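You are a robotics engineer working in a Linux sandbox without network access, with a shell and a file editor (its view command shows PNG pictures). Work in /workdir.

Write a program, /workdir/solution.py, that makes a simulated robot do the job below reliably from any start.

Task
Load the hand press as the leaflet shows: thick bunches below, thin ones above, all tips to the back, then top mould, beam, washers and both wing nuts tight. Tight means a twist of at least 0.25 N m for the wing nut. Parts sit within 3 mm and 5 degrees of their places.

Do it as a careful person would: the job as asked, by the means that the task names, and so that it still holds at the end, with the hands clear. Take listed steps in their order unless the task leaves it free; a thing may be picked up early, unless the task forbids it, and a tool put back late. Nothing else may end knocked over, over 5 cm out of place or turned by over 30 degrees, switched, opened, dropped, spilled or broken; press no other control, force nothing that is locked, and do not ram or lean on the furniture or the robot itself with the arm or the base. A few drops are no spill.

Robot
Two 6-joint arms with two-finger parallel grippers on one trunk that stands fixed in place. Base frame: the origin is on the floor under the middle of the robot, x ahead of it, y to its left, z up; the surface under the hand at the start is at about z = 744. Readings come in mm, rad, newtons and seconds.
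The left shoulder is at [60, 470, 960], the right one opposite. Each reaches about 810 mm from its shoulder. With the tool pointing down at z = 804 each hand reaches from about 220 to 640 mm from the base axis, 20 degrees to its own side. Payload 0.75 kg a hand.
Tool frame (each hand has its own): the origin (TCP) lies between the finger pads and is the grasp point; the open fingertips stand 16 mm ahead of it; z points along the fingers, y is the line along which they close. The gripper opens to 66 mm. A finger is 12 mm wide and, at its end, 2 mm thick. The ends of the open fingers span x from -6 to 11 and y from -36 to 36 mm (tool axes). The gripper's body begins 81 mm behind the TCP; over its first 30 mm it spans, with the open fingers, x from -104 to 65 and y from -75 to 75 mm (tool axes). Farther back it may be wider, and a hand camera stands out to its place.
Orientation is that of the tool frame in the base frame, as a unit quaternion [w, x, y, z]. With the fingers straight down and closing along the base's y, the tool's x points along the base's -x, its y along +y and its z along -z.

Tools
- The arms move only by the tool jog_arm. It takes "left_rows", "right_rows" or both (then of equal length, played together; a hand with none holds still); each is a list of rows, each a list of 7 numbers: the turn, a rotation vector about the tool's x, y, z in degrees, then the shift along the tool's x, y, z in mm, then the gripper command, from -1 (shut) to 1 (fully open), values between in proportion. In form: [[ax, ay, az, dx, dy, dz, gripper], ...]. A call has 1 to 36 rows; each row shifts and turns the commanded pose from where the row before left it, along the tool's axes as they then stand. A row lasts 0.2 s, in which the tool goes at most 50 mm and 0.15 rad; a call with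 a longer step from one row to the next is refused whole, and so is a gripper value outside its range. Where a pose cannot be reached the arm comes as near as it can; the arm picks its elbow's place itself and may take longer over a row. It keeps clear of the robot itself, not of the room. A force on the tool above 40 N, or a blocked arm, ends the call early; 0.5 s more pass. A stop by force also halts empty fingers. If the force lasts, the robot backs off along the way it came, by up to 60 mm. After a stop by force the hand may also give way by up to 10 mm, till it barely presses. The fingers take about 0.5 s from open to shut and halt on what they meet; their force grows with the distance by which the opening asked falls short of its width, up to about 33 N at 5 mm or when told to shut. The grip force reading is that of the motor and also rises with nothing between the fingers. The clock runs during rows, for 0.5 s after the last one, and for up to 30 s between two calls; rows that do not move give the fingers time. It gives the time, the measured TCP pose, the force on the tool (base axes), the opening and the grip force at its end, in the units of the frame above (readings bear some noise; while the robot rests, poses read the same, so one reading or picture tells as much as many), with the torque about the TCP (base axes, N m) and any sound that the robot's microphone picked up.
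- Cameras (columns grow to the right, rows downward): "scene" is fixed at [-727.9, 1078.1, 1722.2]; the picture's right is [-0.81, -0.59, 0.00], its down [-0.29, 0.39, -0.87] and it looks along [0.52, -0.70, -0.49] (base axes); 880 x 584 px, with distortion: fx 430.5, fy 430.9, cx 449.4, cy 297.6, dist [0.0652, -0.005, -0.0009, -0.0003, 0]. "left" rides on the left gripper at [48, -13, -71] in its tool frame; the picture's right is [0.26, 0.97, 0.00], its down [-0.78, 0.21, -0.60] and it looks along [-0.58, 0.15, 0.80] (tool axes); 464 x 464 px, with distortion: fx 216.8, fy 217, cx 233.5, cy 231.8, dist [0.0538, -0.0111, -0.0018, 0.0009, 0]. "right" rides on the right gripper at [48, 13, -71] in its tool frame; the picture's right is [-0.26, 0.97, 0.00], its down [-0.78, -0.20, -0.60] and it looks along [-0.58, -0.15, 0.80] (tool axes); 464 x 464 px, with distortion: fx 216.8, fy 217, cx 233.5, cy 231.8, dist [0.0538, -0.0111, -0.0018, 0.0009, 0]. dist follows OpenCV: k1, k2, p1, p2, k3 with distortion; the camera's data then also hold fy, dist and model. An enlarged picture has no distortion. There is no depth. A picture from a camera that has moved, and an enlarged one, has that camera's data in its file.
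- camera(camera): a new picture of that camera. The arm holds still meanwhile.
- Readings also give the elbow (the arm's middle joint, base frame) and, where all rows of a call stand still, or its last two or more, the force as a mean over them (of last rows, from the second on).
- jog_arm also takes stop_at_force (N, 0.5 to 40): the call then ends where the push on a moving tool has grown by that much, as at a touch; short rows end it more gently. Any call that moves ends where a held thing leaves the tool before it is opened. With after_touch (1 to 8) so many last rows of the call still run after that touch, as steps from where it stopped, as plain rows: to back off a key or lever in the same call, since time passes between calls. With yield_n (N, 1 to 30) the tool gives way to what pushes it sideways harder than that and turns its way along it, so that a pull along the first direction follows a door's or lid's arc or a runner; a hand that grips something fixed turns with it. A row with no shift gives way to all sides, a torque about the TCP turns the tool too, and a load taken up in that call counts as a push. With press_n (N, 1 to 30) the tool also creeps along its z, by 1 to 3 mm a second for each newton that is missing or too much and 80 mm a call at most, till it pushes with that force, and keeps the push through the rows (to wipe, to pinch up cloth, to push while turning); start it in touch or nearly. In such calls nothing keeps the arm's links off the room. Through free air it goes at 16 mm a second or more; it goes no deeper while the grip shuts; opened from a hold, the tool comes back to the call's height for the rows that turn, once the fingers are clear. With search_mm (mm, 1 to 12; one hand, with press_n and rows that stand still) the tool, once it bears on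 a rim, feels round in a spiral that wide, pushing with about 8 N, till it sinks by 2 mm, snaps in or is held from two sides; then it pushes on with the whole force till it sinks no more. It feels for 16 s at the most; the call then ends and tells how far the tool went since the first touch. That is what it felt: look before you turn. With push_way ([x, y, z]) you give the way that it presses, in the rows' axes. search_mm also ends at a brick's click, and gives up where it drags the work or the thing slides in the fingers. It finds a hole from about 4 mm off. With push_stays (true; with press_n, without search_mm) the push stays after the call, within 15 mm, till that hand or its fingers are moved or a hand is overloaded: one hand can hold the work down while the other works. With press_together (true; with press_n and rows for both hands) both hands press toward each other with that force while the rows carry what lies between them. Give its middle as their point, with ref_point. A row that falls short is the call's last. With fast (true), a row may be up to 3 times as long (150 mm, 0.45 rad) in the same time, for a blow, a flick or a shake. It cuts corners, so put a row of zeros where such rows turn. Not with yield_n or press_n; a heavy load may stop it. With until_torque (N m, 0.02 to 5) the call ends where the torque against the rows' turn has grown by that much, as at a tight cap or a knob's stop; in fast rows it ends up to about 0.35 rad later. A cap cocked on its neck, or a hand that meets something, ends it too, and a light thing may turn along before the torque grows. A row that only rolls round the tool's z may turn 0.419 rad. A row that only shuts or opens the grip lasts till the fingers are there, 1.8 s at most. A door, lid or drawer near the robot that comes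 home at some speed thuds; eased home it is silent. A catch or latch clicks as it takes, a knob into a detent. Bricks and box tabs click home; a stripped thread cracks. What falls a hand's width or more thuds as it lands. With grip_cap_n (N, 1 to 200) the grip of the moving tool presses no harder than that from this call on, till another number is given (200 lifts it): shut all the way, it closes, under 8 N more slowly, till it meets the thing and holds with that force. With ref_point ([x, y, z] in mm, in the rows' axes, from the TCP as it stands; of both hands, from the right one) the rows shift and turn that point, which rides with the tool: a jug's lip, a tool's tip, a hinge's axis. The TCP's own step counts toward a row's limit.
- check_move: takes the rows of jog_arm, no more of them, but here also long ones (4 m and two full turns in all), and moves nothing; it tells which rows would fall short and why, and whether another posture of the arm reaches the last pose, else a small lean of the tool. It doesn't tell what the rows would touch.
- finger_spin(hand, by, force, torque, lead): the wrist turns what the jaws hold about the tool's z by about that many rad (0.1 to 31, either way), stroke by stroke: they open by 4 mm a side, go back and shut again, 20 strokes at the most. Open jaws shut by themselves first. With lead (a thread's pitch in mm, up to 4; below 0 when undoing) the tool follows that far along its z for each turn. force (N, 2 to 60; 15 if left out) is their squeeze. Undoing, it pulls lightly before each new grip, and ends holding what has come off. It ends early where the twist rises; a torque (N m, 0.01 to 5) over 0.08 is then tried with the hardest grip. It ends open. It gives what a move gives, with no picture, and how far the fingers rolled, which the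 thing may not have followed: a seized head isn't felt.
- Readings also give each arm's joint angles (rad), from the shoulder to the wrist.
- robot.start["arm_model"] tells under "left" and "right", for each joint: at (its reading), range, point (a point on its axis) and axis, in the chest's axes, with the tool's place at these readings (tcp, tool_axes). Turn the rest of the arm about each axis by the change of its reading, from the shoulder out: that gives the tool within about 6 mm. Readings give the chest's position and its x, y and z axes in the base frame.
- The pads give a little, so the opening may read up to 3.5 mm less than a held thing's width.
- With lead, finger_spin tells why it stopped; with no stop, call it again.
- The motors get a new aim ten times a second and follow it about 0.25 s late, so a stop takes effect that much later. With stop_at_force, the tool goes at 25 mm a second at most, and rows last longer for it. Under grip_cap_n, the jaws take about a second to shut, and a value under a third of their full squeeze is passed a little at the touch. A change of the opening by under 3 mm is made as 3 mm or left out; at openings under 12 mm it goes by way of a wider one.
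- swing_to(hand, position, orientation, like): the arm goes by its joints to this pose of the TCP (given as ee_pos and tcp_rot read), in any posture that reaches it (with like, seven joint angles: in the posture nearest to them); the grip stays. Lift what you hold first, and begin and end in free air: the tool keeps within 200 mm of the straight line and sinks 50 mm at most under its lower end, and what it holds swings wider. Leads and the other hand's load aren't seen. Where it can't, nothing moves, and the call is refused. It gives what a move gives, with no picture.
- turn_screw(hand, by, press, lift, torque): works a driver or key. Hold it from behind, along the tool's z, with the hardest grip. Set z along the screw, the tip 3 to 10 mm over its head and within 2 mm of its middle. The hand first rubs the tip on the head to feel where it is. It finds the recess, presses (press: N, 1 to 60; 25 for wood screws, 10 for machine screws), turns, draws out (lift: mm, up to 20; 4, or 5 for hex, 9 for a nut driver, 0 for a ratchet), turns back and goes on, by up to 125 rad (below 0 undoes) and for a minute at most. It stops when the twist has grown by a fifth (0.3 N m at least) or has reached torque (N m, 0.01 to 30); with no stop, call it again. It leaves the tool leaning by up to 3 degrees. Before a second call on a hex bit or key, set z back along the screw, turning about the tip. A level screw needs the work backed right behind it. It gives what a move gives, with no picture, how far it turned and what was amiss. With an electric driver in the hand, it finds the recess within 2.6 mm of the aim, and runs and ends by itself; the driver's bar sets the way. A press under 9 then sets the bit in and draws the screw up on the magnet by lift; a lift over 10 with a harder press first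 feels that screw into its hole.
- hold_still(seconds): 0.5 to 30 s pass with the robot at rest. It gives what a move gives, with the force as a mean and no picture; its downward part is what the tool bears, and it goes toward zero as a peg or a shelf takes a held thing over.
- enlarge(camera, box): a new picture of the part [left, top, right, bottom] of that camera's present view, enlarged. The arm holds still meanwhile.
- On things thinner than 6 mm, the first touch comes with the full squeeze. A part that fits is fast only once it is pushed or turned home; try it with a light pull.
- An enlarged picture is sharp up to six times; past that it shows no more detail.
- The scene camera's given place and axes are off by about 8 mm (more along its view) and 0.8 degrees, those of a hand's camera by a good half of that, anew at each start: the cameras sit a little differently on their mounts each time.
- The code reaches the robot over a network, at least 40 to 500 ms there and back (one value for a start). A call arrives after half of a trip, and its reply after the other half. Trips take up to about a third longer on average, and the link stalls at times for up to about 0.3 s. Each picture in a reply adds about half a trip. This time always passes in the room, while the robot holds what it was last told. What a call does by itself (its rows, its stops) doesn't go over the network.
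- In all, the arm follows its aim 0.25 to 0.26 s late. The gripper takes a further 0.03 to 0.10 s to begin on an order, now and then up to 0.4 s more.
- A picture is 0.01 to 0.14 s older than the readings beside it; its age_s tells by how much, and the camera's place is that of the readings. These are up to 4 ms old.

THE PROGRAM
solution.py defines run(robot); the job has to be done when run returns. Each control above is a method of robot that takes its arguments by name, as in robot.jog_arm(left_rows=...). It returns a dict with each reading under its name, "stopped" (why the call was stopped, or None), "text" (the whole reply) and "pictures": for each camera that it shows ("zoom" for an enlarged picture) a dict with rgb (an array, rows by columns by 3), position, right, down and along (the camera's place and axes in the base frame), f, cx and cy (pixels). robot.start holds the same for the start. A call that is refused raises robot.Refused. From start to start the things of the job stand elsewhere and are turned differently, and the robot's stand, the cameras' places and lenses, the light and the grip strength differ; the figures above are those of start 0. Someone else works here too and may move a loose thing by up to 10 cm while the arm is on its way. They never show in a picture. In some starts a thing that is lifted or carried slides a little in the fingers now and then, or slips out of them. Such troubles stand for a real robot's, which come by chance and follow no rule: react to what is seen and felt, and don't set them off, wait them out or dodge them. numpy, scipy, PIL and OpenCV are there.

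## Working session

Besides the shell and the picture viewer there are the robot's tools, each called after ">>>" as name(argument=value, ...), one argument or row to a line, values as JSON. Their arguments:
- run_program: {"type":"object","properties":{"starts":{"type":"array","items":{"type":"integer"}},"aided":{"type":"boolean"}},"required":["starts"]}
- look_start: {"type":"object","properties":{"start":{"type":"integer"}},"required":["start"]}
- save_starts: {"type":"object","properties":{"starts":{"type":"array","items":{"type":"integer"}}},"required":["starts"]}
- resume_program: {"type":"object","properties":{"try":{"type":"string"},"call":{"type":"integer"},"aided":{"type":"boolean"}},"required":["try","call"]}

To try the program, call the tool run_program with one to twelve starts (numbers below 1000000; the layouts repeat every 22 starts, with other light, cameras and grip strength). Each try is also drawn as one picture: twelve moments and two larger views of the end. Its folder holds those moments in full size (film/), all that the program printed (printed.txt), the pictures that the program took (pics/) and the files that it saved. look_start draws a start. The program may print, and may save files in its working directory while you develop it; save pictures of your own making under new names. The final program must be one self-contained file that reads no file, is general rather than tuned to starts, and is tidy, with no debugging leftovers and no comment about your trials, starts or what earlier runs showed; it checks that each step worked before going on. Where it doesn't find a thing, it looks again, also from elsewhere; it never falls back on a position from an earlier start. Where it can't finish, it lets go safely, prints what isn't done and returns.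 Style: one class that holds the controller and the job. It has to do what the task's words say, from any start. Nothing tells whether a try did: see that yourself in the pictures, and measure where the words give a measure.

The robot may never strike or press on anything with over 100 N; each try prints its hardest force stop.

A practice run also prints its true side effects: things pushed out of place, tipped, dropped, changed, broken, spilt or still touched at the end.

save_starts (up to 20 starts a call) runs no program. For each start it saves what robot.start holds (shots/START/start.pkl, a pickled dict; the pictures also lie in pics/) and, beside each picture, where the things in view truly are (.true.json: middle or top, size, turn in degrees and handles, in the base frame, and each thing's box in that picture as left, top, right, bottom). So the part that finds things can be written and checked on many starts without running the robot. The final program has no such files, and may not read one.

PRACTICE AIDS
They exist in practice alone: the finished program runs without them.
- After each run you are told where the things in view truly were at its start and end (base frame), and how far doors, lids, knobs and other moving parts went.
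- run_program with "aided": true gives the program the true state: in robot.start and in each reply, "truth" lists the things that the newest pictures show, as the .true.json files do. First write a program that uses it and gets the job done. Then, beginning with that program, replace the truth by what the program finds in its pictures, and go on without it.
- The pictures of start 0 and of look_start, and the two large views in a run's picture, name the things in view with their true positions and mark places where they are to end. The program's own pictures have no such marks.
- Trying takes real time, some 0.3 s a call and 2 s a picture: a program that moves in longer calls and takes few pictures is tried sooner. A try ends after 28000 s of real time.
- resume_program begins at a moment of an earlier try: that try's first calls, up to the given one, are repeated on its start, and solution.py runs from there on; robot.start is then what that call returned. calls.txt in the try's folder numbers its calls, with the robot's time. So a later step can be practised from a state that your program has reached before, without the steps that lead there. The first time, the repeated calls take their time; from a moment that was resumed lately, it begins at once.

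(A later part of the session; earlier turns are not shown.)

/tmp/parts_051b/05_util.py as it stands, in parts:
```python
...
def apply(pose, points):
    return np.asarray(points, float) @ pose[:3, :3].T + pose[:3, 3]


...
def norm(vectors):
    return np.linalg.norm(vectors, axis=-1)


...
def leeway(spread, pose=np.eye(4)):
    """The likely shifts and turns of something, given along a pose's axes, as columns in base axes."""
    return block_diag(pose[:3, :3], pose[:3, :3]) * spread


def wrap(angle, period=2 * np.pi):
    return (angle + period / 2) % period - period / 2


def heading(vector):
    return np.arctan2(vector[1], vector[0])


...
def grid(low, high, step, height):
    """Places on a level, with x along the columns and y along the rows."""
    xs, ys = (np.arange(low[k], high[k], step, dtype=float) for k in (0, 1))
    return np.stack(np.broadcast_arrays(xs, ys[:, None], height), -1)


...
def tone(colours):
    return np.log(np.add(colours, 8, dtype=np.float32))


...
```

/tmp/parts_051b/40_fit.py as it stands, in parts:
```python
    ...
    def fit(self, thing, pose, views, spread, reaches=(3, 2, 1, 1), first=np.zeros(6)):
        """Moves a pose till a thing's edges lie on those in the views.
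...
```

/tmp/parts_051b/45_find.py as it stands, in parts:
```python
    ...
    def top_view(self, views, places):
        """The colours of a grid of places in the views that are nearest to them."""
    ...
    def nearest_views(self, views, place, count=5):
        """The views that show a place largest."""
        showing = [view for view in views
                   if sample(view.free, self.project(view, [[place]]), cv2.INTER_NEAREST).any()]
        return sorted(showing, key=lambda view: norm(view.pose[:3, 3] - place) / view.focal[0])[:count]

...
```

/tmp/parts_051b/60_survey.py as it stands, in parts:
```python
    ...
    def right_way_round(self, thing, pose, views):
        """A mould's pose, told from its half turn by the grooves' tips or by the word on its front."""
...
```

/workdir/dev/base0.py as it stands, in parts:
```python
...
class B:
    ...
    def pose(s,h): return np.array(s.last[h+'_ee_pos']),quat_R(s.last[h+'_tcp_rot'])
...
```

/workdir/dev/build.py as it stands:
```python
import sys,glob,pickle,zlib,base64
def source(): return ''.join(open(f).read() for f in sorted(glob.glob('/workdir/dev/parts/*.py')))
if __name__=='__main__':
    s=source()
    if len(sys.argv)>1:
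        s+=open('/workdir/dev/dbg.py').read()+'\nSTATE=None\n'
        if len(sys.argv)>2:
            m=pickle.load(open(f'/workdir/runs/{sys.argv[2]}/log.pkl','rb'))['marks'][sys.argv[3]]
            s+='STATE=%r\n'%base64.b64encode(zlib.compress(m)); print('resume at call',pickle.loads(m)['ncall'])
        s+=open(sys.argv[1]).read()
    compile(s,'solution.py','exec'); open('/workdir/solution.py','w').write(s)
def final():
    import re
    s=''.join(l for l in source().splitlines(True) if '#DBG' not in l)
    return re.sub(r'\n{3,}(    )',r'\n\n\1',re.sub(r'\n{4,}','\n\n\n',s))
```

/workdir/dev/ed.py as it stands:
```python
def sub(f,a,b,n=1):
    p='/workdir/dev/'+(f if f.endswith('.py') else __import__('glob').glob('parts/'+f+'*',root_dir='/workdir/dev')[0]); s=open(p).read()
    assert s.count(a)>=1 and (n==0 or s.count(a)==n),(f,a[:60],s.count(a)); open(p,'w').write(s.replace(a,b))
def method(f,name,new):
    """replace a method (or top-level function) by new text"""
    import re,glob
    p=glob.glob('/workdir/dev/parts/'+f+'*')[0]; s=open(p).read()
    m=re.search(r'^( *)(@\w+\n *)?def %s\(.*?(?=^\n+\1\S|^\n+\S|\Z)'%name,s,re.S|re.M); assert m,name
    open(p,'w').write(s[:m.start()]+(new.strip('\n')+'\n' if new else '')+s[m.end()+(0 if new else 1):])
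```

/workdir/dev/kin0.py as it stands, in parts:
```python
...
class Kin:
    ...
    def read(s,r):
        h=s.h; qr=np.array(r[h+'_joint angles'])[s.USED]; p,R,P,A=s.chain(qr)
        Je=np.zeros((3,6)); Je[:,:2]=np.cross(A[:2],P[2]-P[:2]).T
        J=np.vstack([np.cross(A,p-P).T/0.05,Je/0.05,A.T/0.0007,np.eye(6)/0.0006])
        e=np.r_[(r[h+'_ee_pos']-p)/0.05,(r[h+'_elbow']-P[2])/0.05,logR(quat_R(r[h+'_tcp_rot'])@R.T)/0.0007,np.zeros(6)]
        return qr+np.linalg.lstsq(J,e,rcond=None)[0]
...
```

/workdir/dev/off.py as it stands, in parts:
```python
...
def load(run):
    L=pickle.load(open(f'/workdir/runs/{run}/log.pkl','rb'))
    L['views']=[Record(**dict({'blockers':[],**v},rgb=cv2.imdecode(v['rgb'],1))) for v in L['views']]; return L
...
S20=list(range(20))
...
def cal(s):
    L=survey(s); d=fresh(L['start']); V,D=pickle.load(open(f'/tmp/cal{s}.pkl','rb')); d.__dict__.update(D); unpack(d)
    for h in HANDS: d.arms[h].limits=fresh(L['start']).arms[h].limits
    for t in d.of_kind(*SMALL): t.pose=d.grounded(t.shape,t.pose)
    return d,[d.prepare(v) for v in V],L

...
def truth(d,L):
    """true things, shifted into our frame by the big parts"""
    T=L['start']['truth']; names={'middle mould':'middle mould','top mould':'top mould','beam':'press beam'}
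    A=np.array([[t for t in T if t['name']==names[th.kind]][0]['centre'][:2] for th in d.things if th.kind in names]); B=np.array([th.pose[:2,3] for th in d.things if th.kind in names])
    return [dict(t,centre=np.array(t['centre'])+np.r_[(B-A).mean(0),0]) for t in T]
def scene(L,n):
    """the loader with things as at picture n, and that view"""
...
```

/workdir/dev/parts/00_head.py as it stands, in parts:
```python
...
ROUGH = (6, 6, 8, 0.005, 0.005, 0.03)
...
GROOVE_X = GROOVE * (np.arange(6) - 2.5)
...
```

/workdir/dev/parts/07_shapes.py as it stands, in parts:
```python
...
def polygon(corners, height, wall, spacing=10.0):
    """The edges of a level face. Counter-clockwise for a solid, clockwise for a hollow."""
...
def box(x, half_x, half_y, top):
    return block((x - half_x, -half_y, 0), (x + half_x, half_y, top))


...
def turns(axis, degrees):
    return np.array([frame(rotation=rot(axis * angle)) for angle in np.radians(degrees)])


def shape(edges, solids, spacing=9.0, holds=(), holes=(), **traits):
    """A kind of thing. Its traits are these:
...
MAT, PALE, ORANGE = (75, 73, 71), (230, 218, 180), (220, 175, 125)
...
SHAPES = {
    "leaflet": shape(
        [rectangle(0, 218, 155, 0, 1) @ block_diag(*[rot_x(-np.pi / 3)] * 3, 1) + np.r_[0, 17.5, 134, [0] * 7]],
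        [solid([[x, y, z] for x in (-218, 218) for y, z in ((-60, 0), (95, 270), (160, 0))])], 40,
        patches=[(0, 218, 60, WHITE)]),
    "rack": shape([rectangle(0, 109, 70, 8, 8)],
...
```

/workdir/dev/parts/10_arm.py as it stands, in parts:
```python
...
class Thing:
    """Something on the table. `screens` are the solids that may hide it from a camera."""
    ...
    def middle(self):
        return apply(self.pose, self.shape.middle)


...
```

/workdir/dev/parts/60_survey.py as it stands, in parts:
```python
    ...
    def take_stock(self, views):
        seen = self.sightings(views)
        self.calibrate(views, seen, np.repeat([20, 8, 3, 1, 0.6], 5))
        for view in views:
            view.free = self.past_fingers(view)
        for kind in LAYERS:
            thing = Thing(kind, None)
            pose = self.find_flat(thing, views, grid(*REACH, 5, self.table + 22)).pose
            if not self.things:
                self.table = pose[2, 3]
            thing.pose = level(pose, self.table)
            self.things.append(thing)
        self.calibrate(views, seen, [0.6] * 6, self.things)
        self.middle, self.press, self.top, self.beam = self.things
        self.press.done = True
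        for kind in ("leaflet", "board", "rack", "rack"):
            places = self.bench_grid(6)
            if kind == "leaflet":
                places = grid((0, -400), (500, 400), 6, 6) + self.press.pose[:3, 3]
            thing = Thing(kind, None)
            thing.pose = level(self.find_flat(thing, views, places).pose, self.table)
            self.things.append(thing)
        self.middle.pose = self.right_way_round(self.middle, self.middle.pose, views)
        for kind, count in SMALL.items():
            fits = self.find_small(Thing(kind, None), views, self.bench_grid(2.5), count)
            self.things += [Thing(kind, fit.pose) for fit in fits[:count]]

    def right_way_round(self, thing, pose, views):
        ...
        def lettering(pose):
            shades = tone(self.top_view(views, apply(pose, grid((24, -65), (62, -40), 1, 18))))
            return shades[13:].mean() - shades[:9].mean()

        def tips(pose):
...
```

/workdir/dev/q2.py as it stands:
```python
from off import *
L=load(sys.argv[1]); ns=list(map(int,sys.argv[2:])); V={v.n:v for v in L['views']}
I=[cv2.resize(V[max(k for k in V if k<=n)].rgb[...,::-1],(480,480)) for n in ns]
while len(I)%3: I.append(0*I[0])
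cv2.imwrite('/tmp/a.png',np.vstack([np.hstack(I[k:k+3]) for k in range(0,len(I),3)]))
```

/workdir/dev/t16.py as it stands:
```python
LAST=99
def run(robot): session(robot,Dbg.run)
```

View /tmp/a.png

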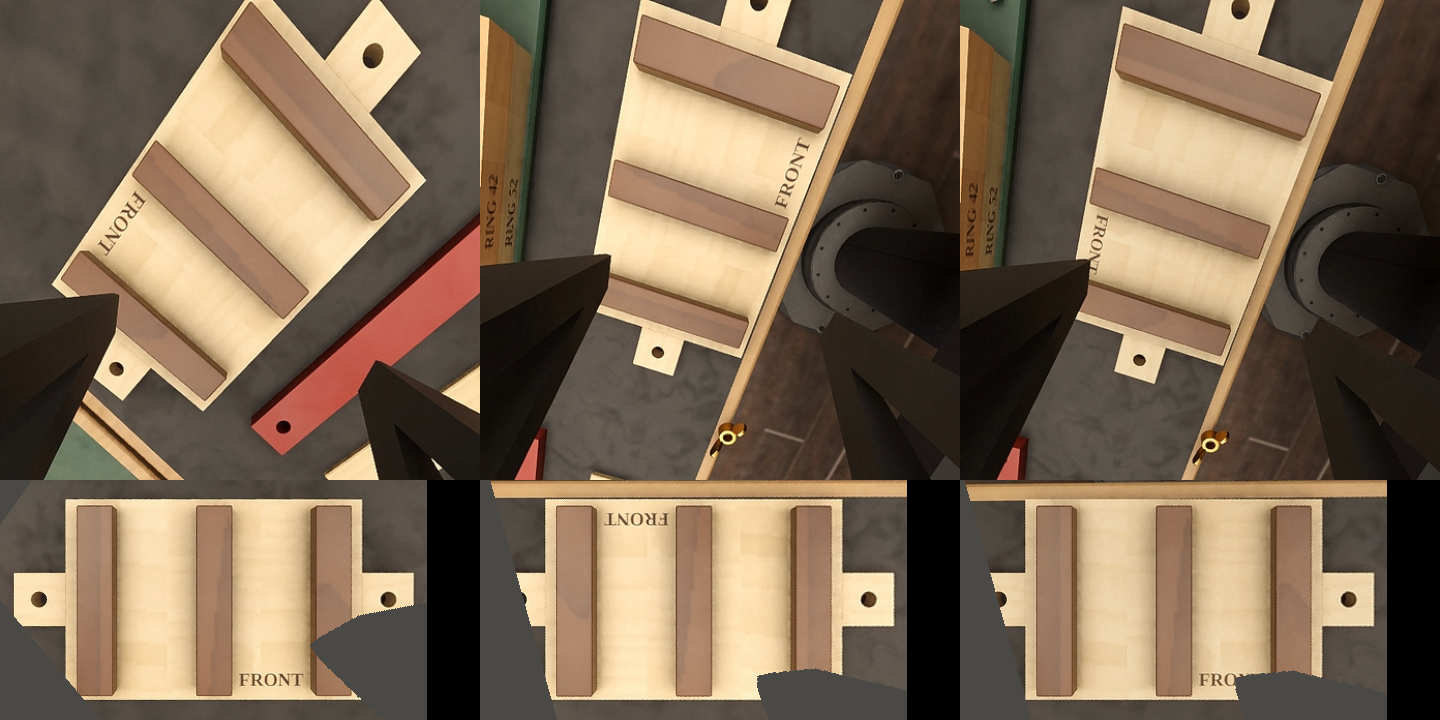

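```bash
cd /workdir/dev && cat > /tmp/e.py <<'EOF'
import sys; sys.path.insert(0,'/workdir/dev')
from ed import *
sub('60','''            shades = tone(self.top_view(views, apply(pose, grid((24, -65), (62, -40), 1, 18))))
            return shades[13:].mean() - shades[:9].mean()
''','''            colours = self.top_view(views, apply(pose, grid((24, -65), (62, -40), 1, 18)))
            shown = tone(colours)[:, np.all(norm(colours - MAT) > 1, 0)]
            return np.sum(shown[13:].mean(0) - shown[:9].mean(0) - 0.11)
''')
sub('60','''        self.middle.pose = self.right_way_round(self.middle, self.middle.pose, views)
''','''        for mould in (self.middle, self.top):
            mould.pose = self.right_way_round(mould, mould.pose, views)
''')
EOF
python3 /tmp/e.py; cat > z9.py <<'EOF'
from off import *
import re
def let(d,views,pose):
    colours = d.top_view(views, apply(pose, grid((24, -65), (62, -40), 1, 18)))
    shown = tone(colours)[:, np.all(norm(colours - MAT) > 1, 0)]
    return np.sum(shown[13:].mean(0) - shown[:9].mean(0) - 0.11)
o=[];m=[]
for r in sorted(glob.glob('/workdir/runs/0[45][12469]_start*')):
    r=r.split('/')[-1]
    if r[:3] not in ('046','049','051','052'): continue
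    L=load(r); txt=open(f'/workdir/runs/{r}/log.txt').read()
    for n,kind,sh in re.findall(r'\[(\d+) \d+s\] inspect (top|middle) mould (\S+)',txt):
        n=int(n)
        if float(sh)<.74: continue
        d,v=scene(L,n); d2,_=scene(L,min(v.n for v in L['views'] if v.n>n)); th=getattr(d2,kind); p=th.pose
        if kind=='top': a,b=[let(d,[v],q) for q in p@turns(Z,(0,180))]; o.append((round(float(a-b),1),r[9:],n))
        else: a,b=[d.fit(th,q,[v],leeway(ROUGH)/5,(1,1)).share for q in p@turns(Z,(0,180))]; m.append((round(float(a-b),3),r[9:],n))
print(len(o),sorted(o)[:9]); print(len(m),sorted(m)[:9])
o=[]
for s in S20:
    d,V,L=cal(s); y=[t for t in L['start']['truth'] if t['name']=='top mould'][0]['yaw']
    p=min(d.top.pose@turns(Z,(0,180)),key=lambda q:abs(wrap(heading(q[:3,0])-np.radians(y)))); a,b=[let(d,V,q) for q in p@turns(Z,(0,180))]; o.append(int(a-b))
print(o)
EOF
./py z9.py
```

```text
Traceback (most recent call last):
  File "/workdir/dev/z9.py", line 15, in <module>
    d,v=scene(L,n); d2,_=scene(L,min(v.n for v in L['views'] if v.n>n)); th=getattr(d2,kind); p=th.pose
                                 ~~~^^^^^^^^^^^^^^^^^^^^^^^^^^^^^^^^^^
ValueError: min() iterable argument is empty
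```

```bash
cd /workdir/dev && sed -i "s/if float(sh)<.74: continue/if float(sh)<.74 or n>=L['views'][-1].n: continue/" z9.py && ./py z9.py
```

```text
99 [(-23.9, '62', 648), (-23.4, '62', 603), (-23.0, '62', 687), (14.6, '53', 588), (16.7, '37', 620), (16.9, '60', 505), (17.4, '35', 602), (17.4, '57', 634), (17.6, '26', 595)]
65 [(0.024, '24', 329), (0.033, '66', 363), (0.035, '38', 241), (0.036, '21', 193), (0.036, '58', 292), (0.037, '33', 356), (0.039, '47', 253), (0.039, '64', 235), (0.04, '25', 237)]
[16, 19, 22, 19, 18, 13, 16, 17, 18, 20, 16, 26, 21, 14, 19, 15, 19, 7, 21, 18]
```

```bash
cd /workdir/dev && cat > z10.py <<'EOF'
from off import *
import re
def gr(half,height,sp): return np.vstack([polygon([[x - half, -66], [x - half, 43], [x - 0.86 * half, 52], [x - 3, 66],[x + 3, 66], [x + 0.86 * half, 52], [x + half, 43], [x + half, -66]],height, 12,sp) for x in GROOVE_X])
E=gr(8.7,26,2.)
SHAPES['a']=shape([E[E[:,1]>54]],[box(0,111,75,26)]); SHAPES['b']=shape([E[np.abs(E[:,1])>54]],[box(0,111,75,26)]); SHAPES['c']=shape([E[(E[:,1]>54)&(E[:,1]<65)]],[box(0,111,75,26)])
K=['middle mould','a','b','c']
def sc(d,V,p): return [np.subtract(*[d.fit(Thing(k,q),q,d.nearest_views(V,q[:3,3]),leeway(ROUGH)/(5 if k==K[0] else 50),(1,1) if k==K[0] else [1]).share for q in p@turns(Z,(0,180))]) for k in K]
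m=[]
for r in sorted(glob.glob('/workdir/runs/0[45][12469]_start*')):
    r=r.split('/')[-1]
    if r[:3] not in ('046','049','051','052'): continue
    L=load(r); txt=open(f'/workdir/runs/{r}/log.txt').read()
    for n,sh in re.findall(r'\[(\d+) \d+s\] inspect middle mould (\S+)',txt):
        n=int(n)
        if float(sh)<.74 or n>=L['views'][-1].n: continue
        d,v=scene(L,n); d2,_=scene(L,min(v.n for v in L['views'] if v.n>n)); m.append(sc(d,[v],d2.middle.pose))
m=np.array(m); print(m.mean(0),m.std(0),m.min(0))
m=[]
for s in S20:
    d,V,L=cal(s); y=[t for t in L['start']['truth'] if t['name']=='middle mould'][0]['yaw']
    m.append(sc(d,V,min(d.middle.pose@turns(Z,(0,180)),key=lambda q:abs(wrap(heading(q[:3,0])-np.radians(y))))))
m=np.array(m); print(m.mean(0),m.std(0),m.min(0))
EOF
sed -i 's/^import re/import re; np.set_printoptions(precision=3)/' z10.py; ./py z10.py
```

```text
[0.052 0.337 0.555 0.344] [0.015 0.183 0.127 0.198] [ 0.024 -0.353  0.113 -0.244]
[0.081 0.663 0.735 0.767] [0.009 0.085 0.066 0.082] [0.066 0.488 0.629 0.624]
```

```bash
cd /workdir/dev && python3 build.py t16.py && cp -r parts /tmp/parts_056
```

```text
(no output)
```

>>> run_program(
  starts=[68,69,70,71,72,73,74,75,76,77,78,79],
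)

```text
start 68: the program ran to its end; ended at 3264 s after 1260 calls; force stops 9, the hardest at 40 N; side effects: none; picture: runs/056_start68/film.png
truly, at the start (base frame, mm): middle mould middle [342.0, 130.0, 762.0], turned -101.0 degrees; top mould middle [651.0, 513.0, 766.0], turned -180.0 degrees; press beam middle [421.0, 500.0, 759.0], turned -83.0 degrees; thick bunch middle [542.0, -50.0, 759.0], turned -169.0 degrees; thick bunch middle [523.0, -126.0, 767.0], turned -2.0 degrees; thick bunch middle [521.0, -162.0, 767.0], turned 178.0 degrees; thick bunch middle [366.0, -157.0, 768.0], turned -2.0 degrees; thick bunch middle [519.0, -234.0, 767.0], turned -2.0 degrees; thick bunch middle [518.0, -270.0, 767.0], turned 178.0 degrees; thin bunch middle [344.0, -85.0, 765.0], turned 178.0 degrees; thin bunch middle [343.0, -121.0, 765.0], turned -2.0 degrees; thin bunch middle [349.0, -370.0, 757.0], turned 165.0 degrees; thin bunch middle [232.0, -292.0, 757.0], turned -93.0 degrees; thin bunch middle [339.0, -229.0, 765.0], turned -2.0 degrees; thin bunch middle [338.0, -265.0, 765.0], turned -2.0 degrees; press washer middle [321.0, 461.0, 766.0], turned -92.0 degrees
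truly, at the end (base frame, mm): middle mould middle [541.0, 154.0, 798.0], turned -92.0 degrees; top mould middle [541.0, 155.0, 828.0], turned -92.0 degrees; press beam middle [542.0, 155.0, 855.0], turned 88.0 degrees; press washer middle [537.0, 24.0, 866.0], turned 83.0 degrees; press washer middle [546.0, 285.0, 866.0], turned 107.0 degrees; wing nut middle [546.0, 285.0, 879.0], turned 63.0 degrees; wing nut middle [537.0, 23.0, 879.0], turned 100.0 degrees; wing nut board middle [323.0, 501.0, 758.0], turned -92.0 degrees; thin bunch board middle [341.0, -175.0, 755.0], turned -92.0 degrees
The press is loaded and both wing nuts are tight.

start 69: the program ran to its end; ended at 3297 s after 1298 calls; force stops 2, the hardest at 40 N; side effects: none; picture: runs/056_start69/film.png
truly, at the start (base frame, mm): middle mould middle [388.0, 60.0, 748.0], turned -102.0 degrees; top mould middle [631.0, 360.0, 752.0], turned 82.0 degrees; press beam middle [510.0, 431.0, 745.0], turned -106.0 degrees; thick bunch middle [579.0, -242.0, 753.0], turned 177.0 degrees; thick bunch middle [500.0, -268.0, 753.0], turned -13.0 degrees; thick bunch middle [528.0, -521.0, 745.0], turned 20.0 degrees; thick bunch middle [484.0, -339.0, 753.0], turned -13.0 degrees; thick bunch middle [311.0, -469.0, 745.0], turned -25.0 degrees; thick bunch middle [469.0, -409.0, 753.0], turned 167.0 degrees; thin bunch middle [337.0, -184.0, 751.0], turned 172.0 degrees; thin bunch middle [229.0, -179.0, 743.0], turned 87.0 degrees; thin bunch middle [327.0, -255.0, 751.0], turned -8.0 degrees; thin bunch middle [535.0, -187.0, 743.0], turned -12.0 degrees; thin bunch middle [317.0, -326.0, 751.0], turned -8.0 degrees; thin bunch middle [192.0, -338.0, 743.0], turned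 -97.0 degrees; press washer middle [411.0, 346.0, 752.0], turned -103.0 degrees
truly, at the end (base frame, mm): middle mould middle [570.0, 4.0, 784.0], turned -103.0 degrees; top mould middle [570.0, 5.0, 814.0], turned -103.0 degrees; press beam middle [569.0, 3.0, 841.0], turned 77.0 degrees; press washer middle [599.0, 131.0, 852.0], turned -38.0 degrees; press washer middle [541.0, -124.0, 852.0], turned 67.0 degrees; wing nut middle [542.0, -124.0, 865.0], turned -101.0 degrees; wing nut middle [599.0, 132.0, 865.0], turned 176.0 degrees; wing nut board middle [420.0, 386.0, 744.0], turned -103.0 degrees; thick bunch board middle [488.0, -321.0, 742.0], turned -103.0 degrees; thin bunch board middle [325.0, -272.0, 741.0], turned -98.0 degrees
The press is loaded and both wing nuts are tight.

start 70: the program ran to its end; ended at 3854 s after 1409 calls; force stops 13, the hardest at 42 N; side effects: none; picture: runs/056_start70/film.png
truly, at the start (base frame, mm): middle mould middle [340.0, 106.0, 747.0], turned -84.0 degrees; top mould middle [537.0, 560.0, 751.0], turned -84.0 degrees; press beam middle [377.0, 535.0, 744.0], turned -87.0 degrees; thick bunch middle [553.0, -115.0, 752.0], turned 6.0 degrees; thick bunch middle [565.0, -53.0, 744.0], turned 174.0 degrees; thick bunch middle [599.0, -368.0, 744.0], turned -158.0 degrees; thick bunch middle [564.0, -222.0, 752.0], turned 6.0 degrees; thick bunch middle [568.0, -258.0, 752.0], turned 6.0 degrees; thick bunch middle [572.0, -294.0, 752.0], turned -174.0 degrees; thin bunch middle [388.0, -420.0, 742.0], turned -46.0 degrees; thin bunch middle [359.0, -168.0, 750.0], turned 2.0 degrees; thin bunch middle [360.0, -204.0, 750.0], turned 2.0 degrees; thin bunch middle [361.0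, -240.0, 750.0], turned -178.0 degrees; thin bunch middle [388.0, -77.0, 742.0], turned 176.0 degrees; thin bunch middle [363.0, -312.0, 750.0], turned 2.0 degrees; press washer middle [289.0, 434.0, 751.0], turned -85.0 degrees
truly, at the end (base frame, mm): middle mould middle [537.0, 130.0, 783.0], turned -84.0 degrees; top mould middle [538.0, 129.0, 813.0], turned -84.0 degrees; press beam middle [539.0, 129.0, 840.0], turned -84.0 degrees; press washer middle [552.0, -1.0, 851.0], turned 119.0 degrees; press washer middle [526.0, 260.0, 851.0], turned 60.0 degrees; wing nut middle [551.0, 0.0, 864.0], turned -160.0 degrees; wing nut middle [525.0, 261.0, 864.0], turned -31.0 degrees; wing nut board middle [286.0, 474.0, 744.0], turned -85.0 degrees; thin bunch board middle [360.0, -223.0, 740.0], turned -88.0 degrees
The press is loaded and both wing nuts are tight.

start 71: the program ran to its end; ended at 3955 s after 1758 calls; force stops 21, the hardest at 47 N; side effects: none; picture: runs/056_start71/film.png
truly, at the start (base frame, mm): middle mould middle [411.0, 102.0, 754.0], turned -99.0 degrees; top mould middle [744.0, 518.0, 758.0], turned 154.0 degrees; press beam middle [497.0, 506.0, 751.0], turned -96.0 degrees; thick bunch middle [541.0, -132.0, 759.0], turned -9.0 degrees; thick bunch middle [629.0, -217.0, 751.0], turned -99.0 degrees; thick bunch middle [586.0, -85.0, 751.0], turned -6.0 degrees; thick bunch middle [524.0, -239.0, 759.0], turned -9.0 degrees; thick bunch middle [284.0, -379.0, 751.0], turned -20.0 degrees; thick bunch middle [511.0, -403.0, 751.0], turned -68.0 degrees; thin bunch middle [363.0, -104.0, 757.0], turned 171.0 degrees; thin bunch middle [358.0, -140.0, 757.0], turned -9.0 degrees; thin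 bunch middle [352.0, -176.0, 757.0], turned -9.0 degrees; thin bunch middle [346.0, -211.0, 757.0], turned 171.0 degrees; thin bunch middle [341.0, -247.0, 757.0], turned -9.0 degrees; thin bunch middle [403.0, -357.0, 749.0], turned 80.0 degrees; press washer middle [396.0, 441.0, 758.0], turned -91.0 degrees
truly, at the end (base frame, mm): middle mould middle [588.0, 108.0, 790.0], turned -99.0 degrees; top mould middle [588.0, 108.0, 820.0], turned -99.0 degrees; press beam middle [589.0, 107.0, 847.0], turned 81.0 degrees; press washer middle [569.0, -22.0, 858.0], turned -164.0 degrees; wing nut middle [569.0, -21.0, 872.0], turned 88.0 degrees; wing nut middle [609.0, 237.0, 872.0], turned -134.0 degrees; wing nut board middle [396.0, 482.0, 751.0], turned -91.0 degrees; thin bunch board middle [349.0, -195.0, 748.0], turned -99.0 degrees; thick bunch board middle [527.0, -222.0, 748.0], turned -99.0 degrees
The press is loaded and both wing nuts are tight.

start 72: the program ran to its end; ended at 3261 s after 1380 calls; force stops 6, the hardest at 40 N; side effects: none; picture: runs/056_start72/film.png
truly, at the start (base frame, mm): middle mould middle [368.0, 18.0, 760.0], turned 121.0 degrees; top mould middle [579.0, 500.0, 763.0], turned -98.0 degrees; press beam middle [411.0, 437.0, 756.0], turned 100.0 degrees; thick bunch middle [586.0, -178.0, 765.0], turned 9.0 degrees; thick bunch middle [686.0, -163.0, 757.0], turned -82.0 degrees; thick bunch middle [597.0, -249.0, 765.0], turned -171.0 degrees; thick bunch middle [602.0, -285.0, 765.0], turned 9.0 degrees; thick bunch middle [634.0, -446.0, 757.0], turned -147.0 degrees; thick bunch middle [613.0, -356.0, 765.0], turned -171.0 degrees; thin bunch middle [418.0, -202.0, 763.0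], turned -175.0 degrees; thin bunch middle [421.0, -238.0, 763.0], turned 5.0 degrees; thin bunch middle [424.0, -274.0, 763.0], turned 5.0 degrees; thin bunch middle [472.0, -448.0, 755.0], turned 174.0 degrees; thin bunch middle [431.0, -346.0, 763.0], turned 5.0 degrees; thin bunch middle [434.0, -382.0, 763.0], turned 5.0 degrees; press washer middle [307.0, 304.0, 764.0], turned -93.0 degrees
truly, at the end (base frame, mm): middle mould middle [573.0, 67.0, 795.0], turned -82.0 degrees; top mould middle [573.0, 66.0, 825.0], turned -82.0 degrees; press beam middle [573.0, 67.0, 852.0], turned 98.0 degrees; press washer middle [592.0, -64.0, 864.0], turned 29.0 degrees; wing nut middle [556.0, 196.0, 877.0], turned -156.0 degrees; wing nut middle [591.0, -63.0, 877.0], turned 56.0 degrees; wing nut board middle [310.0, 345.0, 756.0], turned -94.0 degrees; thin bunch board middle [426.0, -292.0, 753.0], turned -85.0 degrees; thick bunch board middle [599.0, -268.0, 754.0], turned -81.0 degrees
The press is loaded and both wing nuts are tight.

start 73: the program ran to its end; ended at 3048 s after 1261 calls; force stops 6, the hardest at 40 N; side effects: none; picture: runs/056_start73/film.png
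truly, at the start (base frame, mm): middle mould middle [362.0, 120.0, 758.0], turned 95.0 degrees; top mould middle [669.0, 509.0, 762.0], turned -169.0 degrees; press beam middle [445.0, 495.0, 755.0], turned -75.0 degrees; thick bunch middle [534.0, -129.0, 763.0], turned 8.0 degrees; thick bunch middle [539.0, -165.0, 763.0], turned 8.0 degrees; thick bunch middle [544.0, -200.0, 763.0], turned -172.0 degrees; thick bunch middle [510.0, -411.0, 755.0], turned 158.0 degrees; thick bunch middle [553.0, -272.0, 763.0], turned 8.0 degrees; thick bunch middle [716.0, -243.0, 755.0], turned 20.0 degrees; thin bunch middle [367.0, -115.0, 761.0], turned -177.0 degrees; thin bunch middle [368.0, -151.0, 761.0], turned 3.0 degrees; thin bunch middle [370.0, -187.0, 761.0], turned 3.0 degrees; thin bunch middle [372.0, -223.0, 761.0], turned -177.0 degrees; thin bunch middle [341.0, -411.0, 753.0], turned 143.0 degrees; thin bunch middle [375.0, -295.0, 761.0], turned 3.0 degrees; press washer middle [280.0, 405.0, 762.0], turned -94.0 degrees
truly, at the end (base frame, mm): middle mould middle [543.0, 127.0, 794.0], turned -86.0 degrees; top mould middle [543.0, 128.0, 824.0], turned -86.0 degrees; press beam middle [544.0, 127.0, 851.0], turned -86.0 degrees; press washer middle [553.0, -4.0, 862.0], turned -50.0 degrees; wing nut middle [535.0, 258.0, 875.0], turned 41.0 degrees; wing nut middle [553.0, -3.0, 875.0], turned -96.0 degrees; wing nut board middle [283.0, 444.0, 755.0], turned -94.0 degrees; thin bunch board middle [370.0, -204.0, 751.0], turned -87.0 degrees; thick bunch board middle [546.0, -219.0, 752.0], turned -82.0 degrees
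The press is loaded and both wing nuts are tight.

start 74: the program ran to its end; ended at 3634 s after 1438 calls; force stops 20, the hardest at 40 N; side effects: none; picture: runs/056_start74/film.png
truly, at the start (base frame, mm): middle mould middle [452.0, -10.0, 750.0], turned -98.0 degrees; top mould middle [738.0, 398.0, 753.0], turned 83.0 degrees; press beam middle [529.0, 347.0, 746.0], turned -102.0 degrees; thick bunch middle [666.0, -241.0, 750.0], turned 25.0 degrees; thick bunch middle [596.0, -321.0, 755.0], turned -5.0 degrees; thick bunch middle [394.0, -526.0, 747.0], turned -10.0 degrees; thick bunch middle [488.0, -258.0, 755.0], turned 96.0 degrees; thick bunch middle [586.0, -429.0, 755.0], turned -5.0 degrees; thick bunch middle [583.0, -464.0, 755.0], turned 175.0 degrees; thin bunch middle [309.0, -346.0, 745.0], turned -95.0 degrees; thin bunch middle [417.0, -305.0, 753.0], turned -5.0 degrees; thin bunch middle [413.0, -341.0, 753.0], turned -5.0 degrees; thin bunch middle [327.0, -119.0, 745.0], turned -100.0 degrees; thin bunch middle [407.0, -413.0, 753.0], turned -5.0 degrees; thin bunch middle [404.0, -448.0, 753.0], turned -5.0 degrees; press washer middle [428.0, 277.0, 754.0], turned -95.0 degrees
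truly, at the end (base frame, mm): middle mould middle [630.0, -42.0, 785.0], turned -95.0 degrees; top mould middle [631.0, -43.0, 815.0], turned -95.0 degrees; press beam middle [631.0, -43.0, 842.0], turned -95.0 degrees; press washer middle [619.0, -172.0, 854.0], turned 107.0 degrees; press washer middle [643.0, 88.0, 854.0], turned -122.0 degrees; wing nut middle [642.0, 88.0, 867.0], turned 153.0 degrees; wing nut middle [619.0, -172.0, 867.0], turned -147.0 degrees; thin bunch board middle [412.0, -359.0, 743.0], turned -95.0 degrees; wing nut board middle [431.0, 317.0, 746.0], turned -95.0 degrees; thick bunch board middle [591.0, -376.0, 744.0], turned -95.0 degrees
The press is loaded and both wing nuts are tight.

start 75: the program ran to its end; ended at 2581 s after 997 calls; force stops 0; side effects: none; picture: runs/056_start75/film.png
truly, at the start (base frame, mm): middle mould middle [291.0, 47.0, 761.0], turned -86.0 degrees; top mould middle [555.0, 501.0, 765.0], turned -76.0 degrees; press beam middle [351.0, 441.0, 758.0], turned -89.0 degrees; thick bunch middle [693.0, -247.0, 758.0], turned 95.0 degrees; thick bunch middle [472.0, -128.0, 758.0], turned 19.0 degrees; thick bunch middle [557.0, -461.0, 758.0], turned 17.0 degrees; thick bunch middle [492.0, -295.0, 766.0], turned 4.0 degrees; thick bunch middle [494.0, -330.0, 766.0], turned 4.0 degrees; thick bunch middle [497.0, -366.0, 766.0], turned -176.0 degrees; thin bunch middle [337.0, -147.0, 756.0], turned 4.0 degrees; thin bunch middle [329.0, -233.0, 764.0], turned 3.0 degrees; thin bunch middle [331.0, -269.0, 764.0], turned 3.0 degrees; thin bunch middle [333.0, -305.0, 764.0], turned -177.0 degrees; thin bunch middle [335.0, -341.0, 764.0], turned 3.0 degrees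; thin bunch middle [313.0, -498.0, 756.0], turned 176.0 degrees; press washer middle [283.0, 336.0, 765.0], turned -84.0 degrees
truly, at the end (base frame, mm): middle mould middle [480.0, 59.0, 797.0], turned -86.0 degrees; top mould middle [479.0, 59.0, 827.0], turned -86.0 degrees; press beam middle [480.0, 59.0, 854.0], turned 94.0 degrees; press washer middle [488.0, -73.0, 865.0], turned 16.0 degrees; wing nut middle [472.0, 189.0, 879.0], turned -12.0 degrees; wing nut middle [488.0, -72.0, 878.0], turned 81.0 degrees; wing nut board middle [279.0, 375.0, 758.0], turned -84.0 degrees; thin bunch board middle [332.0, -288.0, 755.0], turned -86.0 degrees; thick bunch board middle [491.0, -277.0, 755.0], turned -86.0 degrees
The press is loaded and both wing nuts are tight.

start 76: the program ran to its end; ended at 3650 s after 1475 calls; force stops 9, the hardest at 61 N; side effects: none; picture: runs/056_start76/film.png
truly, at the start (base frame, mm): middle mould middle [361.0, 146.0, 762.0], turned -100.0 degrees; top mould middle [701.0, 494.0, 765.0], turned 2.0 degrees; press beam middle [439.0, 503.0, 758.0], turned -90.0 degrees; thick bunch middle [573.0, -92.0, 767.0], turned 1.0 degrees; thick bunch middle [412.0, -386.0, 759.0], turned -127.0 degrees; thick bunch middle [574.0, -164.0, 767.0], turned -179.0 degrees; thick bunch middle [561.0, -381.0, 759.0], turned -126.0 degrees; thick bunch middle [576.0, -236.0, 767.0], turned 1.0 degrees; thick bunch middle [576.0, -272.0, 767.0], turned -179.0 degrees; thin bunch middle [383.0, -106.0, 765.0], turned 179.0 degrees; thin bunch middle [382.0, -142.0, 765.0], turned -1.0 degrees; thin bunch middle [381.0, -178.0, 765.0], turned -1.0 degrees; thin bunch middle [380.0, -214.0, 765.0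], turned 179.0 degrees; thin bunch middle [379.0, -250.0, 765.0], turned -1.0 degrees; thin bunch middle [316.0, -392.0, 757.0], turned -69.0 degrees; press washer middle [326.0, 477.0, 766.0], turned -98.0 degrees
truly, at the end (base frame, mm): middle mould middle [553.0, 130.0, 797.0], turned -93.0 degrees; top mould middle [553.0, 130.0, 827.0], turned -93.0 degrees; press beam middle [553.0, 129.0, 854.0], turned 87.0 degrees; press washer middle [546.0, 0.0, 866.0], turned 118.0 degrees; press washer middle [561.0, 261.0, 866.0], turned 72.0 degrees; wing nut middle [547.0, -1.0, 879.0], turned 178.0 degrees; wing nut middle [561.0, 261.0, 879.0], turned 176.0 degrees; wing nut board middle [332.0, 516.0, 758.0], turned -98.0 degrees; thin bunch board middle [380.0, -194.0, 755.0], turned -92.0 degrees
The press is loaded and both wing nuts are tight.

start 77: the program ran to its end; ended at 3409 s after 1411 calls; force stops 2, the hardest at 42 N; side effects: none; picture: runs/056_start77/film.png
truly, at the start (base frame, mm): middle mould middle [343.0, 44.0, 748.0], turned -80.0 degrees; top mould middle [515.0, 431.0, 752.0], turned -90.0 degrees; press beam middle [368.0, 432.0, 745.0], turned -84.0 degrees; thick bunch middle [634.0, -111.0, 750.0], turned -129.0 degrees; thick bunch middle [668.0, -194.0, 753.0], turned 2.0 degrees; thick bunch middle [670.0, -230.0, 753.0], turned -178.0 degrees; thick bunch middle [557.0, -444.0, 745.0], turned -130.0 degrees; thick bunch middle [673.0, -302.0, 753.0], turned 2.0 degrees; thick bunch middle [748.0, -386.0, 751.0], turned 117.0 degrees; thin bunch middle [412.0, -144.0, 743.0], turned -177.0 degrees; thin bunch middle [387.0, -227.0, 751.0], turned 6.0 degrees; thin bunch middle [391.0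, -263.0, 751.0], turned 6.0 degrees; thin bunch middle [394.0, -298.0, 751.0], turned -174.0 degrees; thin bunch middle [398.0, -334.0, 751.0], turned 6.0 degrees; thin bunch middle [285.0, -271.0, 743.0], turned 88.0 degrees; press washer middle [290.0, 377.0, 752.0], turned -89.0 degrees
truly, at the end (base frame, mm): middle mould middle [546.0, 73.0, 784.0], turned -84.0 degrees; top mould middle [546.0, 72.0, 814.0], turned -84.0 degrees; press beam middle [546.0, 73.0, 841.0], turned -84.0 degrees; press washer middle [560.0, -58.0, 852.0], turned -33.0 degrees; press washer middle [531.0, 203.0, 852.0], turned 45.0 degrees; wing nut middle [559.0, -57.0, 866.0], turned 90.0 degrees; wing nut middle [531.0, 203.0, 866.0], turned 176.0 degrees; wing nut board middle [288.0, 418.0, 745.0], turned -89.0 degrees; thin bunch board middle [392.0, -281.0, 742.0], turned -84.0 degrees
The press is loaded and both wing nuts are tight.

start 78: the program ran to its end; ended at 3240 s after 1239 calls; force stops 9, the hardest at 46 N; side effects: none; picture: runs/056_start78/film.png
truly, at the start (base frame, mm): middle mould middle [395.0, 60.0, 760.0], turned -103.0 degrees; top mould middle [657.0, 399.0, 764.0], turned -108.0 degrees; press beam middle [512.0, 423.0, 757.0], turned -103.0 degrees; thick bunch middle [355.0, -155.0, 757.0], turned 170.0 degrees; thick bunch middle [541.0, -180.0, 757.0], turned -3.0 degrees; thick bunch middle [516.0, -366.0, 765.0], turned -8.0 degrees; thick bunch middle [443.0, -484.0, 757.0], turned 69.0 degrees; thick bunch middle [356.0, -479.0, 757.0], turned -112.0 degrees; thick bunch middle [508.0, -401.0, 765.0], turned 172.0 degrees; thin bunch middle [356.0, -196.0, 763.0], turned 172.0 degrees; thin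 bunch middle [351.0, -232.0, 763.0], turned -8.0 degrees; thin bunch middle [346.0, -268.0, 763.0], turned -8.0 degrees; thin bunch middle [340.0, -303.0, 763.0], turned 172.0 degrees; thin bunch middle [335.0, -339.0, 763.0], turned -8.0 degrees; thin bunch middle [330.0, -374.0, 763.0], turned -8.0 degrees; press washer middle [397.0, 349.0, 764.0], turned -98.0 degrees
truly, at the end (base frame, mm): middle mould middle [580.0, 18.0, 796.0], turned -99.0 degrees; top mould middle [580.0, 18.0, 826.0], turned -98.0 degrees; press beam middle [580.0, 18.0, 853.0], turned 82.0 degrees; press washer middle [600.0, 147.0, 864.0], turned -107.0 degrees; press washer middle [561.0, -111.0, 864.0], turned 104.0 degrees; wing nut middle [600.0, 148.0, 877.0], turned -57.0 degrees; wing nut middle [561.0, -112.0, 877.0], turned 15.0 degrees; wing nut board middle [403.0, 388.0, 757.0], turned -99.0 degrees; thin bunch board middle [342.0, -286.0, 753.0], turned -98.0 degrees; thick bunch board middle [521.0, -313.0, 754.0], turned -99.0 degrees
The press is loaded and both wing nuts are tight.

start 79: the program ran to its end; ended at 3156 s after 1382 calls; force stops 17, the hardest at 40 N; side effects: none; picture: runs/056_start79/film.png
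truly, at the start (base frame, mm): middle mould middle [340.0, 139.0, 752.0], turned -80.0 degrees; top mould middle [656.0, 517.0, 756.0], turned 179.0 degrees; press beam middle [396.0, 503.0, 749.0], turned -79.0 degrees; thick bunch middle [625.0, -141.0, 757.0], turned -5.0 degrees; thick bunch middle [622.0, -177.0, 757.0], turned -5.0 degrees; thick bunch middle [619.0, -213.0, 757.0], turned 175.0 degrees; thick bunch middle [620.0, -377.0, 754.0], turned 92.0 degrees; thick bunch middle [613.0, -284.0, 757.0], turned -5.0 degrees; thick bunch middle [463.0, -388.0, 749.0], turned -162.0 degrees; thin bunch middle [381.0, -101.0, 755.0], turned 179.0 degrees; thin bunch middle [380.0, -137.0, 755.0], turned -1.0 degrees; thin bunch middle [380.0, -173.0, 755.0], turned -1.0 degrees; thin bunch middle [379.0, -209.0, 755.0], turned 179.0 degrees; thin bunch middle [378.0, -245.0, 755.0], turned -1.0 degrees; thin bunch middle [306.0, -342.0, 747.0], turned 157.0 degrees; press washer middle [302.0, 463.0, 756.0], turned -88.0 degrees
truly, at the end (base frame, mm): middle mould middle [542.0, 142.0, 788.0], turned -85.0 degrees; top mould middle [542.0, 143.0, 818.0], turned -85.0 degrees; press beam middle [543.0, 141.0, 845.0], turned 95.0 degrees; press washer middle [531.0, 272.0, 856.0], turned 117.0 degrees; wing nut middle [531.0, 272.0, 870.0], turned -32.0 degrees; wing nut middle [556.0, 11.0, 867.0], turned -2.0 degrees; wing nut board middle [300.0, 503.0, 749.0], turned -88.0 degrees; thin bunch board middle [379.0, -190.0, 746.0], turned -91.0 degrees
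The press is loaded and both wing nuts are tight.
```

```bash
cd /workdir/dev && W=130 ./lg 056_start79 | awk '/MARK 15/{p=1} p' | grep -vE " tw | nut 0| stroke|STOPPED" | head -70; W=170 ./lg 056_start76 "61 N|6[01]\.. N"
```

```text
[627] MARK 15
[634] inspect washer 1.0 51 [-0.22 0.23 -0.98] 52.03
[634] plan left 16.63 True [5.73 0 13] [300.8 410 755 0 -8.5 1.2]
[637] hover 1.0 27 [0.29 -0.16 -0.1] [6.37 0.32]
[641] at grasp [0.14 0.21 0.16 0 0 -0]
[642] shut 28.1 33.4
[648] hold 0.9 36 [0.5 -0.2 -0.2 4.9 -8 -0.5]
[650] over [0.3 0.3 4.1 -3.4 -0.8 1.3]
[651] lower 127.0 [-0.1 0.4 127 3.1 -0.4 0.3] [1.7, -0.9, 4.5]
[652] lower 121.0 [-0.2 0.8 120.5 0.8 1.1 0.6] [3.0, -1.3, 6.6]
[652] at put 0 [-0.2 0.8 4.5 0.8 1.1 0.6] [7.41 0.22]
[656] SEAT washer 0.97 56 0.21 [-0.4 -0.7 0.1 -2.3 6.5 0]
[656] MARK 16
[662] inspect washer 1.0 51 [-0.15 0.05 0.28] 49.22
[662] plan left 17.97 True [9.11 0 9.56] [298.5 465 755 0 -4.4 -0.6]
[665] hover 1.0 29 [0.34 -0.35 0.02] [41.67 -0.36]
[669] at grasp [0.55 0.33 1.1 0.01 0 -0]
[670] shut 26.9 33.1
[676] hold 0.98 40 [-1.9 0.3 2 30.4 56.6 38.6]
[685] over [-0.1 0.1 2.6 -1.5 0.1 -4.1]
[686] lower 127.0 [0.8 -0.6 129 -2.5 -5.7 3.2] [-8.7, 8.5, 4.6]
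[687] lower 121.0 [1.1 -0.9 128.9 -2.4 -8.1 3.3] [-1.8, 0.6, 11.8]
[688] shaken
[688] at put 0 [-1.2 -0.4 3.8 11.4 -3.3 2.7] [38.62 2.09]
[692] SEAT washer 0.98 61 0.12 [-0.8 -0.4 0.1 0.5 -1.4 -0]
[692] MARK 17
[698] plan left 16.09 True [5.34 0 18.5] [306.9 536.4 747.6 -106.6 0.6 -8.6]
[701] hover 0.79 72 [0.22 -0.25 0.41] [6.49 0.22]
[704] at grasp [0.28 0.58 -0.02 0 0 0]
[705] shut 18.4 33.4
[709] swing 0.4 [0.6 0.7 15.2 -4.6 -2.6 3.1] [17.2, -7.0, -1.1] 18.4
[712] hold 0.91 106 [-0.3 -0.3 0.3 10 9.6 0.4]
[715] over [-0.4 0.1 3.4 1.8 3.9 -1.2]
[716] lower 127.0 [-0.5 0.6 128 0.2 1.9 -1.7] [1.3, -0.5, 5.1]
[718] hold 0.92 108 [0.2 0 -0.1 8.3 -0.6 1.1]
[718] tip [-0.3 0.5 -2.9 7.7 -1.9 -1.9]
[721] swing -1.95 [0.6 0.3 0.9 -3.5 0 8.9] [-2.5, 0.9, 4.2] 18.0
[721] at put 0 [0.6 0.3 0.9 -3.5 0 8.9] [6.61 0.9]
[726] GAUGE 8.54
[774] GAUGE 2.47
[788] GAUGE 0.79
[796] MARK 18
[800] plan left 69.48 False [0 6.27 26.77] [217.7 536.1 739.2 -71.6 14.7 4.6]
[803] hover 0.92 78 [0.22 0.36 -0.17] [14.87 0.23]
[805] at grasp [-0.52 0.06 -0.29 0 0 0]
[806] shut 49.1 33.5
[810] at put 0 [-0.4 0.3 0.3 1.3 4.9 -2.6] [14.27 0.1]
[817] plan left 16.86 True [8.08 0 15.06] [436.4 341.4 739.2 -84.8 0.2 2.9]
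[820] hover 0.59 47 [-1.66 -0.15 -1.36] [42.37 -0.3]
[822] at grasp [-0.98 0.32 0.06 0 0 0.01]
[823] shut 19.2 33.4
[827] swing 0.1 [0.5 -0.9 14.6 -3.4 0.4 -6.3] [19.1, -15.6, -3.9] 19.2
[830] hold 0.9 114 [0.2 -0.3 0.1 17.9 25.7 14.3]
[833] over [0.3 0.6 4.3 4.3 -2.5 4.3]
[834] lower 127.0 [1.5 -0.5 132.7 -6.9 -8.3 7.4] [-7.3, 6.1, 5.4]
[836] hold 0.89 109 [-0.2 0 -0.5 -8.9 -42.1 3.4]
[836] tip [1.1 -0.2 2 21.5 22.8 -1.9]
[840] hold 0.91 113 [0.5 -0.1 -0.3 5.2 11.5 2.2]
[841] ODD {'heard': 'thud'}
[842] over [0.2 -0.5 4.2 0.6 1.5 -2.7]
[843] lower 127.0 [0.9 -1.9 131.3 -11 -6.4 -4.8] [5.3, -4.8, 6.9]
[845] hold 0.9 113 [-0.3 -0.1 0 0 -10.1 1.9]
[845] tip [0.8 -1.7 0.2 -2.6 -0.7 -6.5]
[848] hold 0.92 114 [-0.1 0.4 0.7 1 8.2 -0.8]
[849] over [0.7 -0.1 4.4 2.1 -7.5 -1]
[850] lower 127.0 [1.2 -0.2 129.3 -5.1 -2.8 3.4] [-2.4, 2.8, 3.6]
[852] hold 0.94 118 [0.5 -0.2 -1.1 -2.5 -18.9 -0.5]
[852] tip [1.2 0.2 -0.6 7.5 11.4 1.6]
[855] hold 0.93 116 [-0.3 -0.3 0.3 11.8 28.8 13.2]
[862] over [0.4 -0.2 4 -0.4 1.3 4.6]
[1360] STOPPED stopped in row 4 (left hand):  at 61 N
```

```bash
cd /workdir/dev && ./py q2.py 056_start79 691 692 829 835 844 1382; W=130 ./lr 056_start79 862 1400 | grep -vE " tw | nut 0| stroke|STOPPED|hold|over|lower" | head -50 | tr '\n' ';'; echo;  W=130 ./lr 056_start79 1345 1400
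```

```text
[865] tip [0.1 0.3 -3.2 9.1 -10.6 3.1];[867] swing -0.65 [0 -2.1 0.8 -2.8 -4.8 3] [-9.8, 4.8, 0.5] 17.5;[867] at put 0 [0 -2.1 0.8 -2.8 -4.8 3] [41.8 2.74];[873] GAUGE 8.84;[1035] GAUGE 3.62;[1106] GAUGE 1.18;[1124] MARK 19;[1126] GAUGE 0.34;[1209] GAUGE -0.58;[1275] GAUGE -1.65;[1339] GAUGE 0.71;[1370] GAUGE -1.68;
[1345] tw 0.43 0.37 18.0 1.27 [-1 -5 5] [-6.4, 0.6, 9.9]
[1346] tw 0.4 0.33 18.2 1.27 [-1 -5 5] [-10.8, 2.3, 9.4]
[1347] tw 0.36 0.38 18.2 1.26 [-2 -5 5] [-19.5, 5.8, 8.8]
[1348] tw 0.33 0.37 18.2 1.26 [-2 -4 5] [-19.2, 5.9, 9.3]
[1349] tw 0.3 0.41 18.4 1.26 [-3 -4 5] [-20.5, 6.1, 10.2]
[1350] tw 0.26 0.49 18.4 1.26 [-3 -3 4] [-11.8, 2.2, 10.1]
[1351] tw 0.23 0.48 18.4 1.26 [-4 -3 4] [-8.0, 0.7, 13.1]
[1352] tw 0.2 0.41 18.5 1.25 [-4 -2 4] [-22.6, 7.6, 9.0]
[1353] tw 0.17 0.5 18.5 1.25 [-4 -1 4] [-23.5, 8.0, 10.2]
[1354] tw 0.13 0.51 18.5 1.25 [-4 -1 4] [-19.1, 6.3, 11.7]
[1355] tw 0.1 0.43 18.5 1.25 [-4 0 4] [-1.4, -0.8, 16.9]
[1356] tw 0.07 0.45 18.5 1.25 [-4 0 4] [-11.5, 3.0, 13.7]
[1357] tw 0.03 0.51 18.5 1.25 [-4 1 4] [-24.2, 9.5, 12.1]
[1358] tw 0.0 0.55 18.5 1.25 [-4 1 4] [-9.6, 2.2, 15.0]
[1359] tw -0.03 0.54 18.5 1.25 [-3 2 4] [-1.6, 0.0, 16.6]
[1360] tw -0.06 0.53 18.5 1.25 [-3 3 4] [-2.5, 0.3, 15.9]
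[1361] tw -0.1 0.61 18.5 1.25 [-3 3 4] [-16.3, 7.0, 9.6]
[1362] tw -0.13 0.44 19.0 1.25 [0 1 4] [0.5, -0.3, 10.9]
[1363] tw -0.16 0.58 19.0 1.25 [0 1 4] [6.0, -2.1, 11.8]
[1364] tw -0.2 0.54 19.0 1.26 [0 1 4] [-3.6, 0.4, 9.8]
[1365] tw -0.23 0.96 20.7 1.26 [1 1 4] [-1.0, -0.8, 7.5]
[1368] nut 0.92 89 [0 0.1 0.8 0.4 1.3 477.8] 119.01
[1368] stroke left 1 lag 18.0 [34 0 30] 344 18.0 20.7 203 -0.14 True
[1370] nut 0.79 61 [0 0.1 0.4 2.8 -2 -16.7] 116.82
[1370] GAUGE -1.68
[1374] tw -1.68 0.18 15.5 0.93 [1 -1 -0] [16.3, -21.2, -4.3]
[1375] tw -1.69 0.24 15.1 0.95 [2 -1 0] [21.4, -25.2, -7.2]
[1376] tw -1.73 0.58 16.0 0.99 [3 0 1] [24.1, -26.3, -7.6]
[1377] tw -1.75 0.57 17.9 0.98 [3 1 1] [21.5, -22.6, -4.5]
[1378] tw -1.78 1.43 20.1 1.0 [3 1 2] [21.8, -23.4, -2.9]
[1381] nut 0.91 61 [0.2 0.1 0.2 -1 0.4 529.2] 116.93
[1381] stroke left 1 lag 2.0 [48 38 56] 88 16.0 20.1 0 -1.68 True
```

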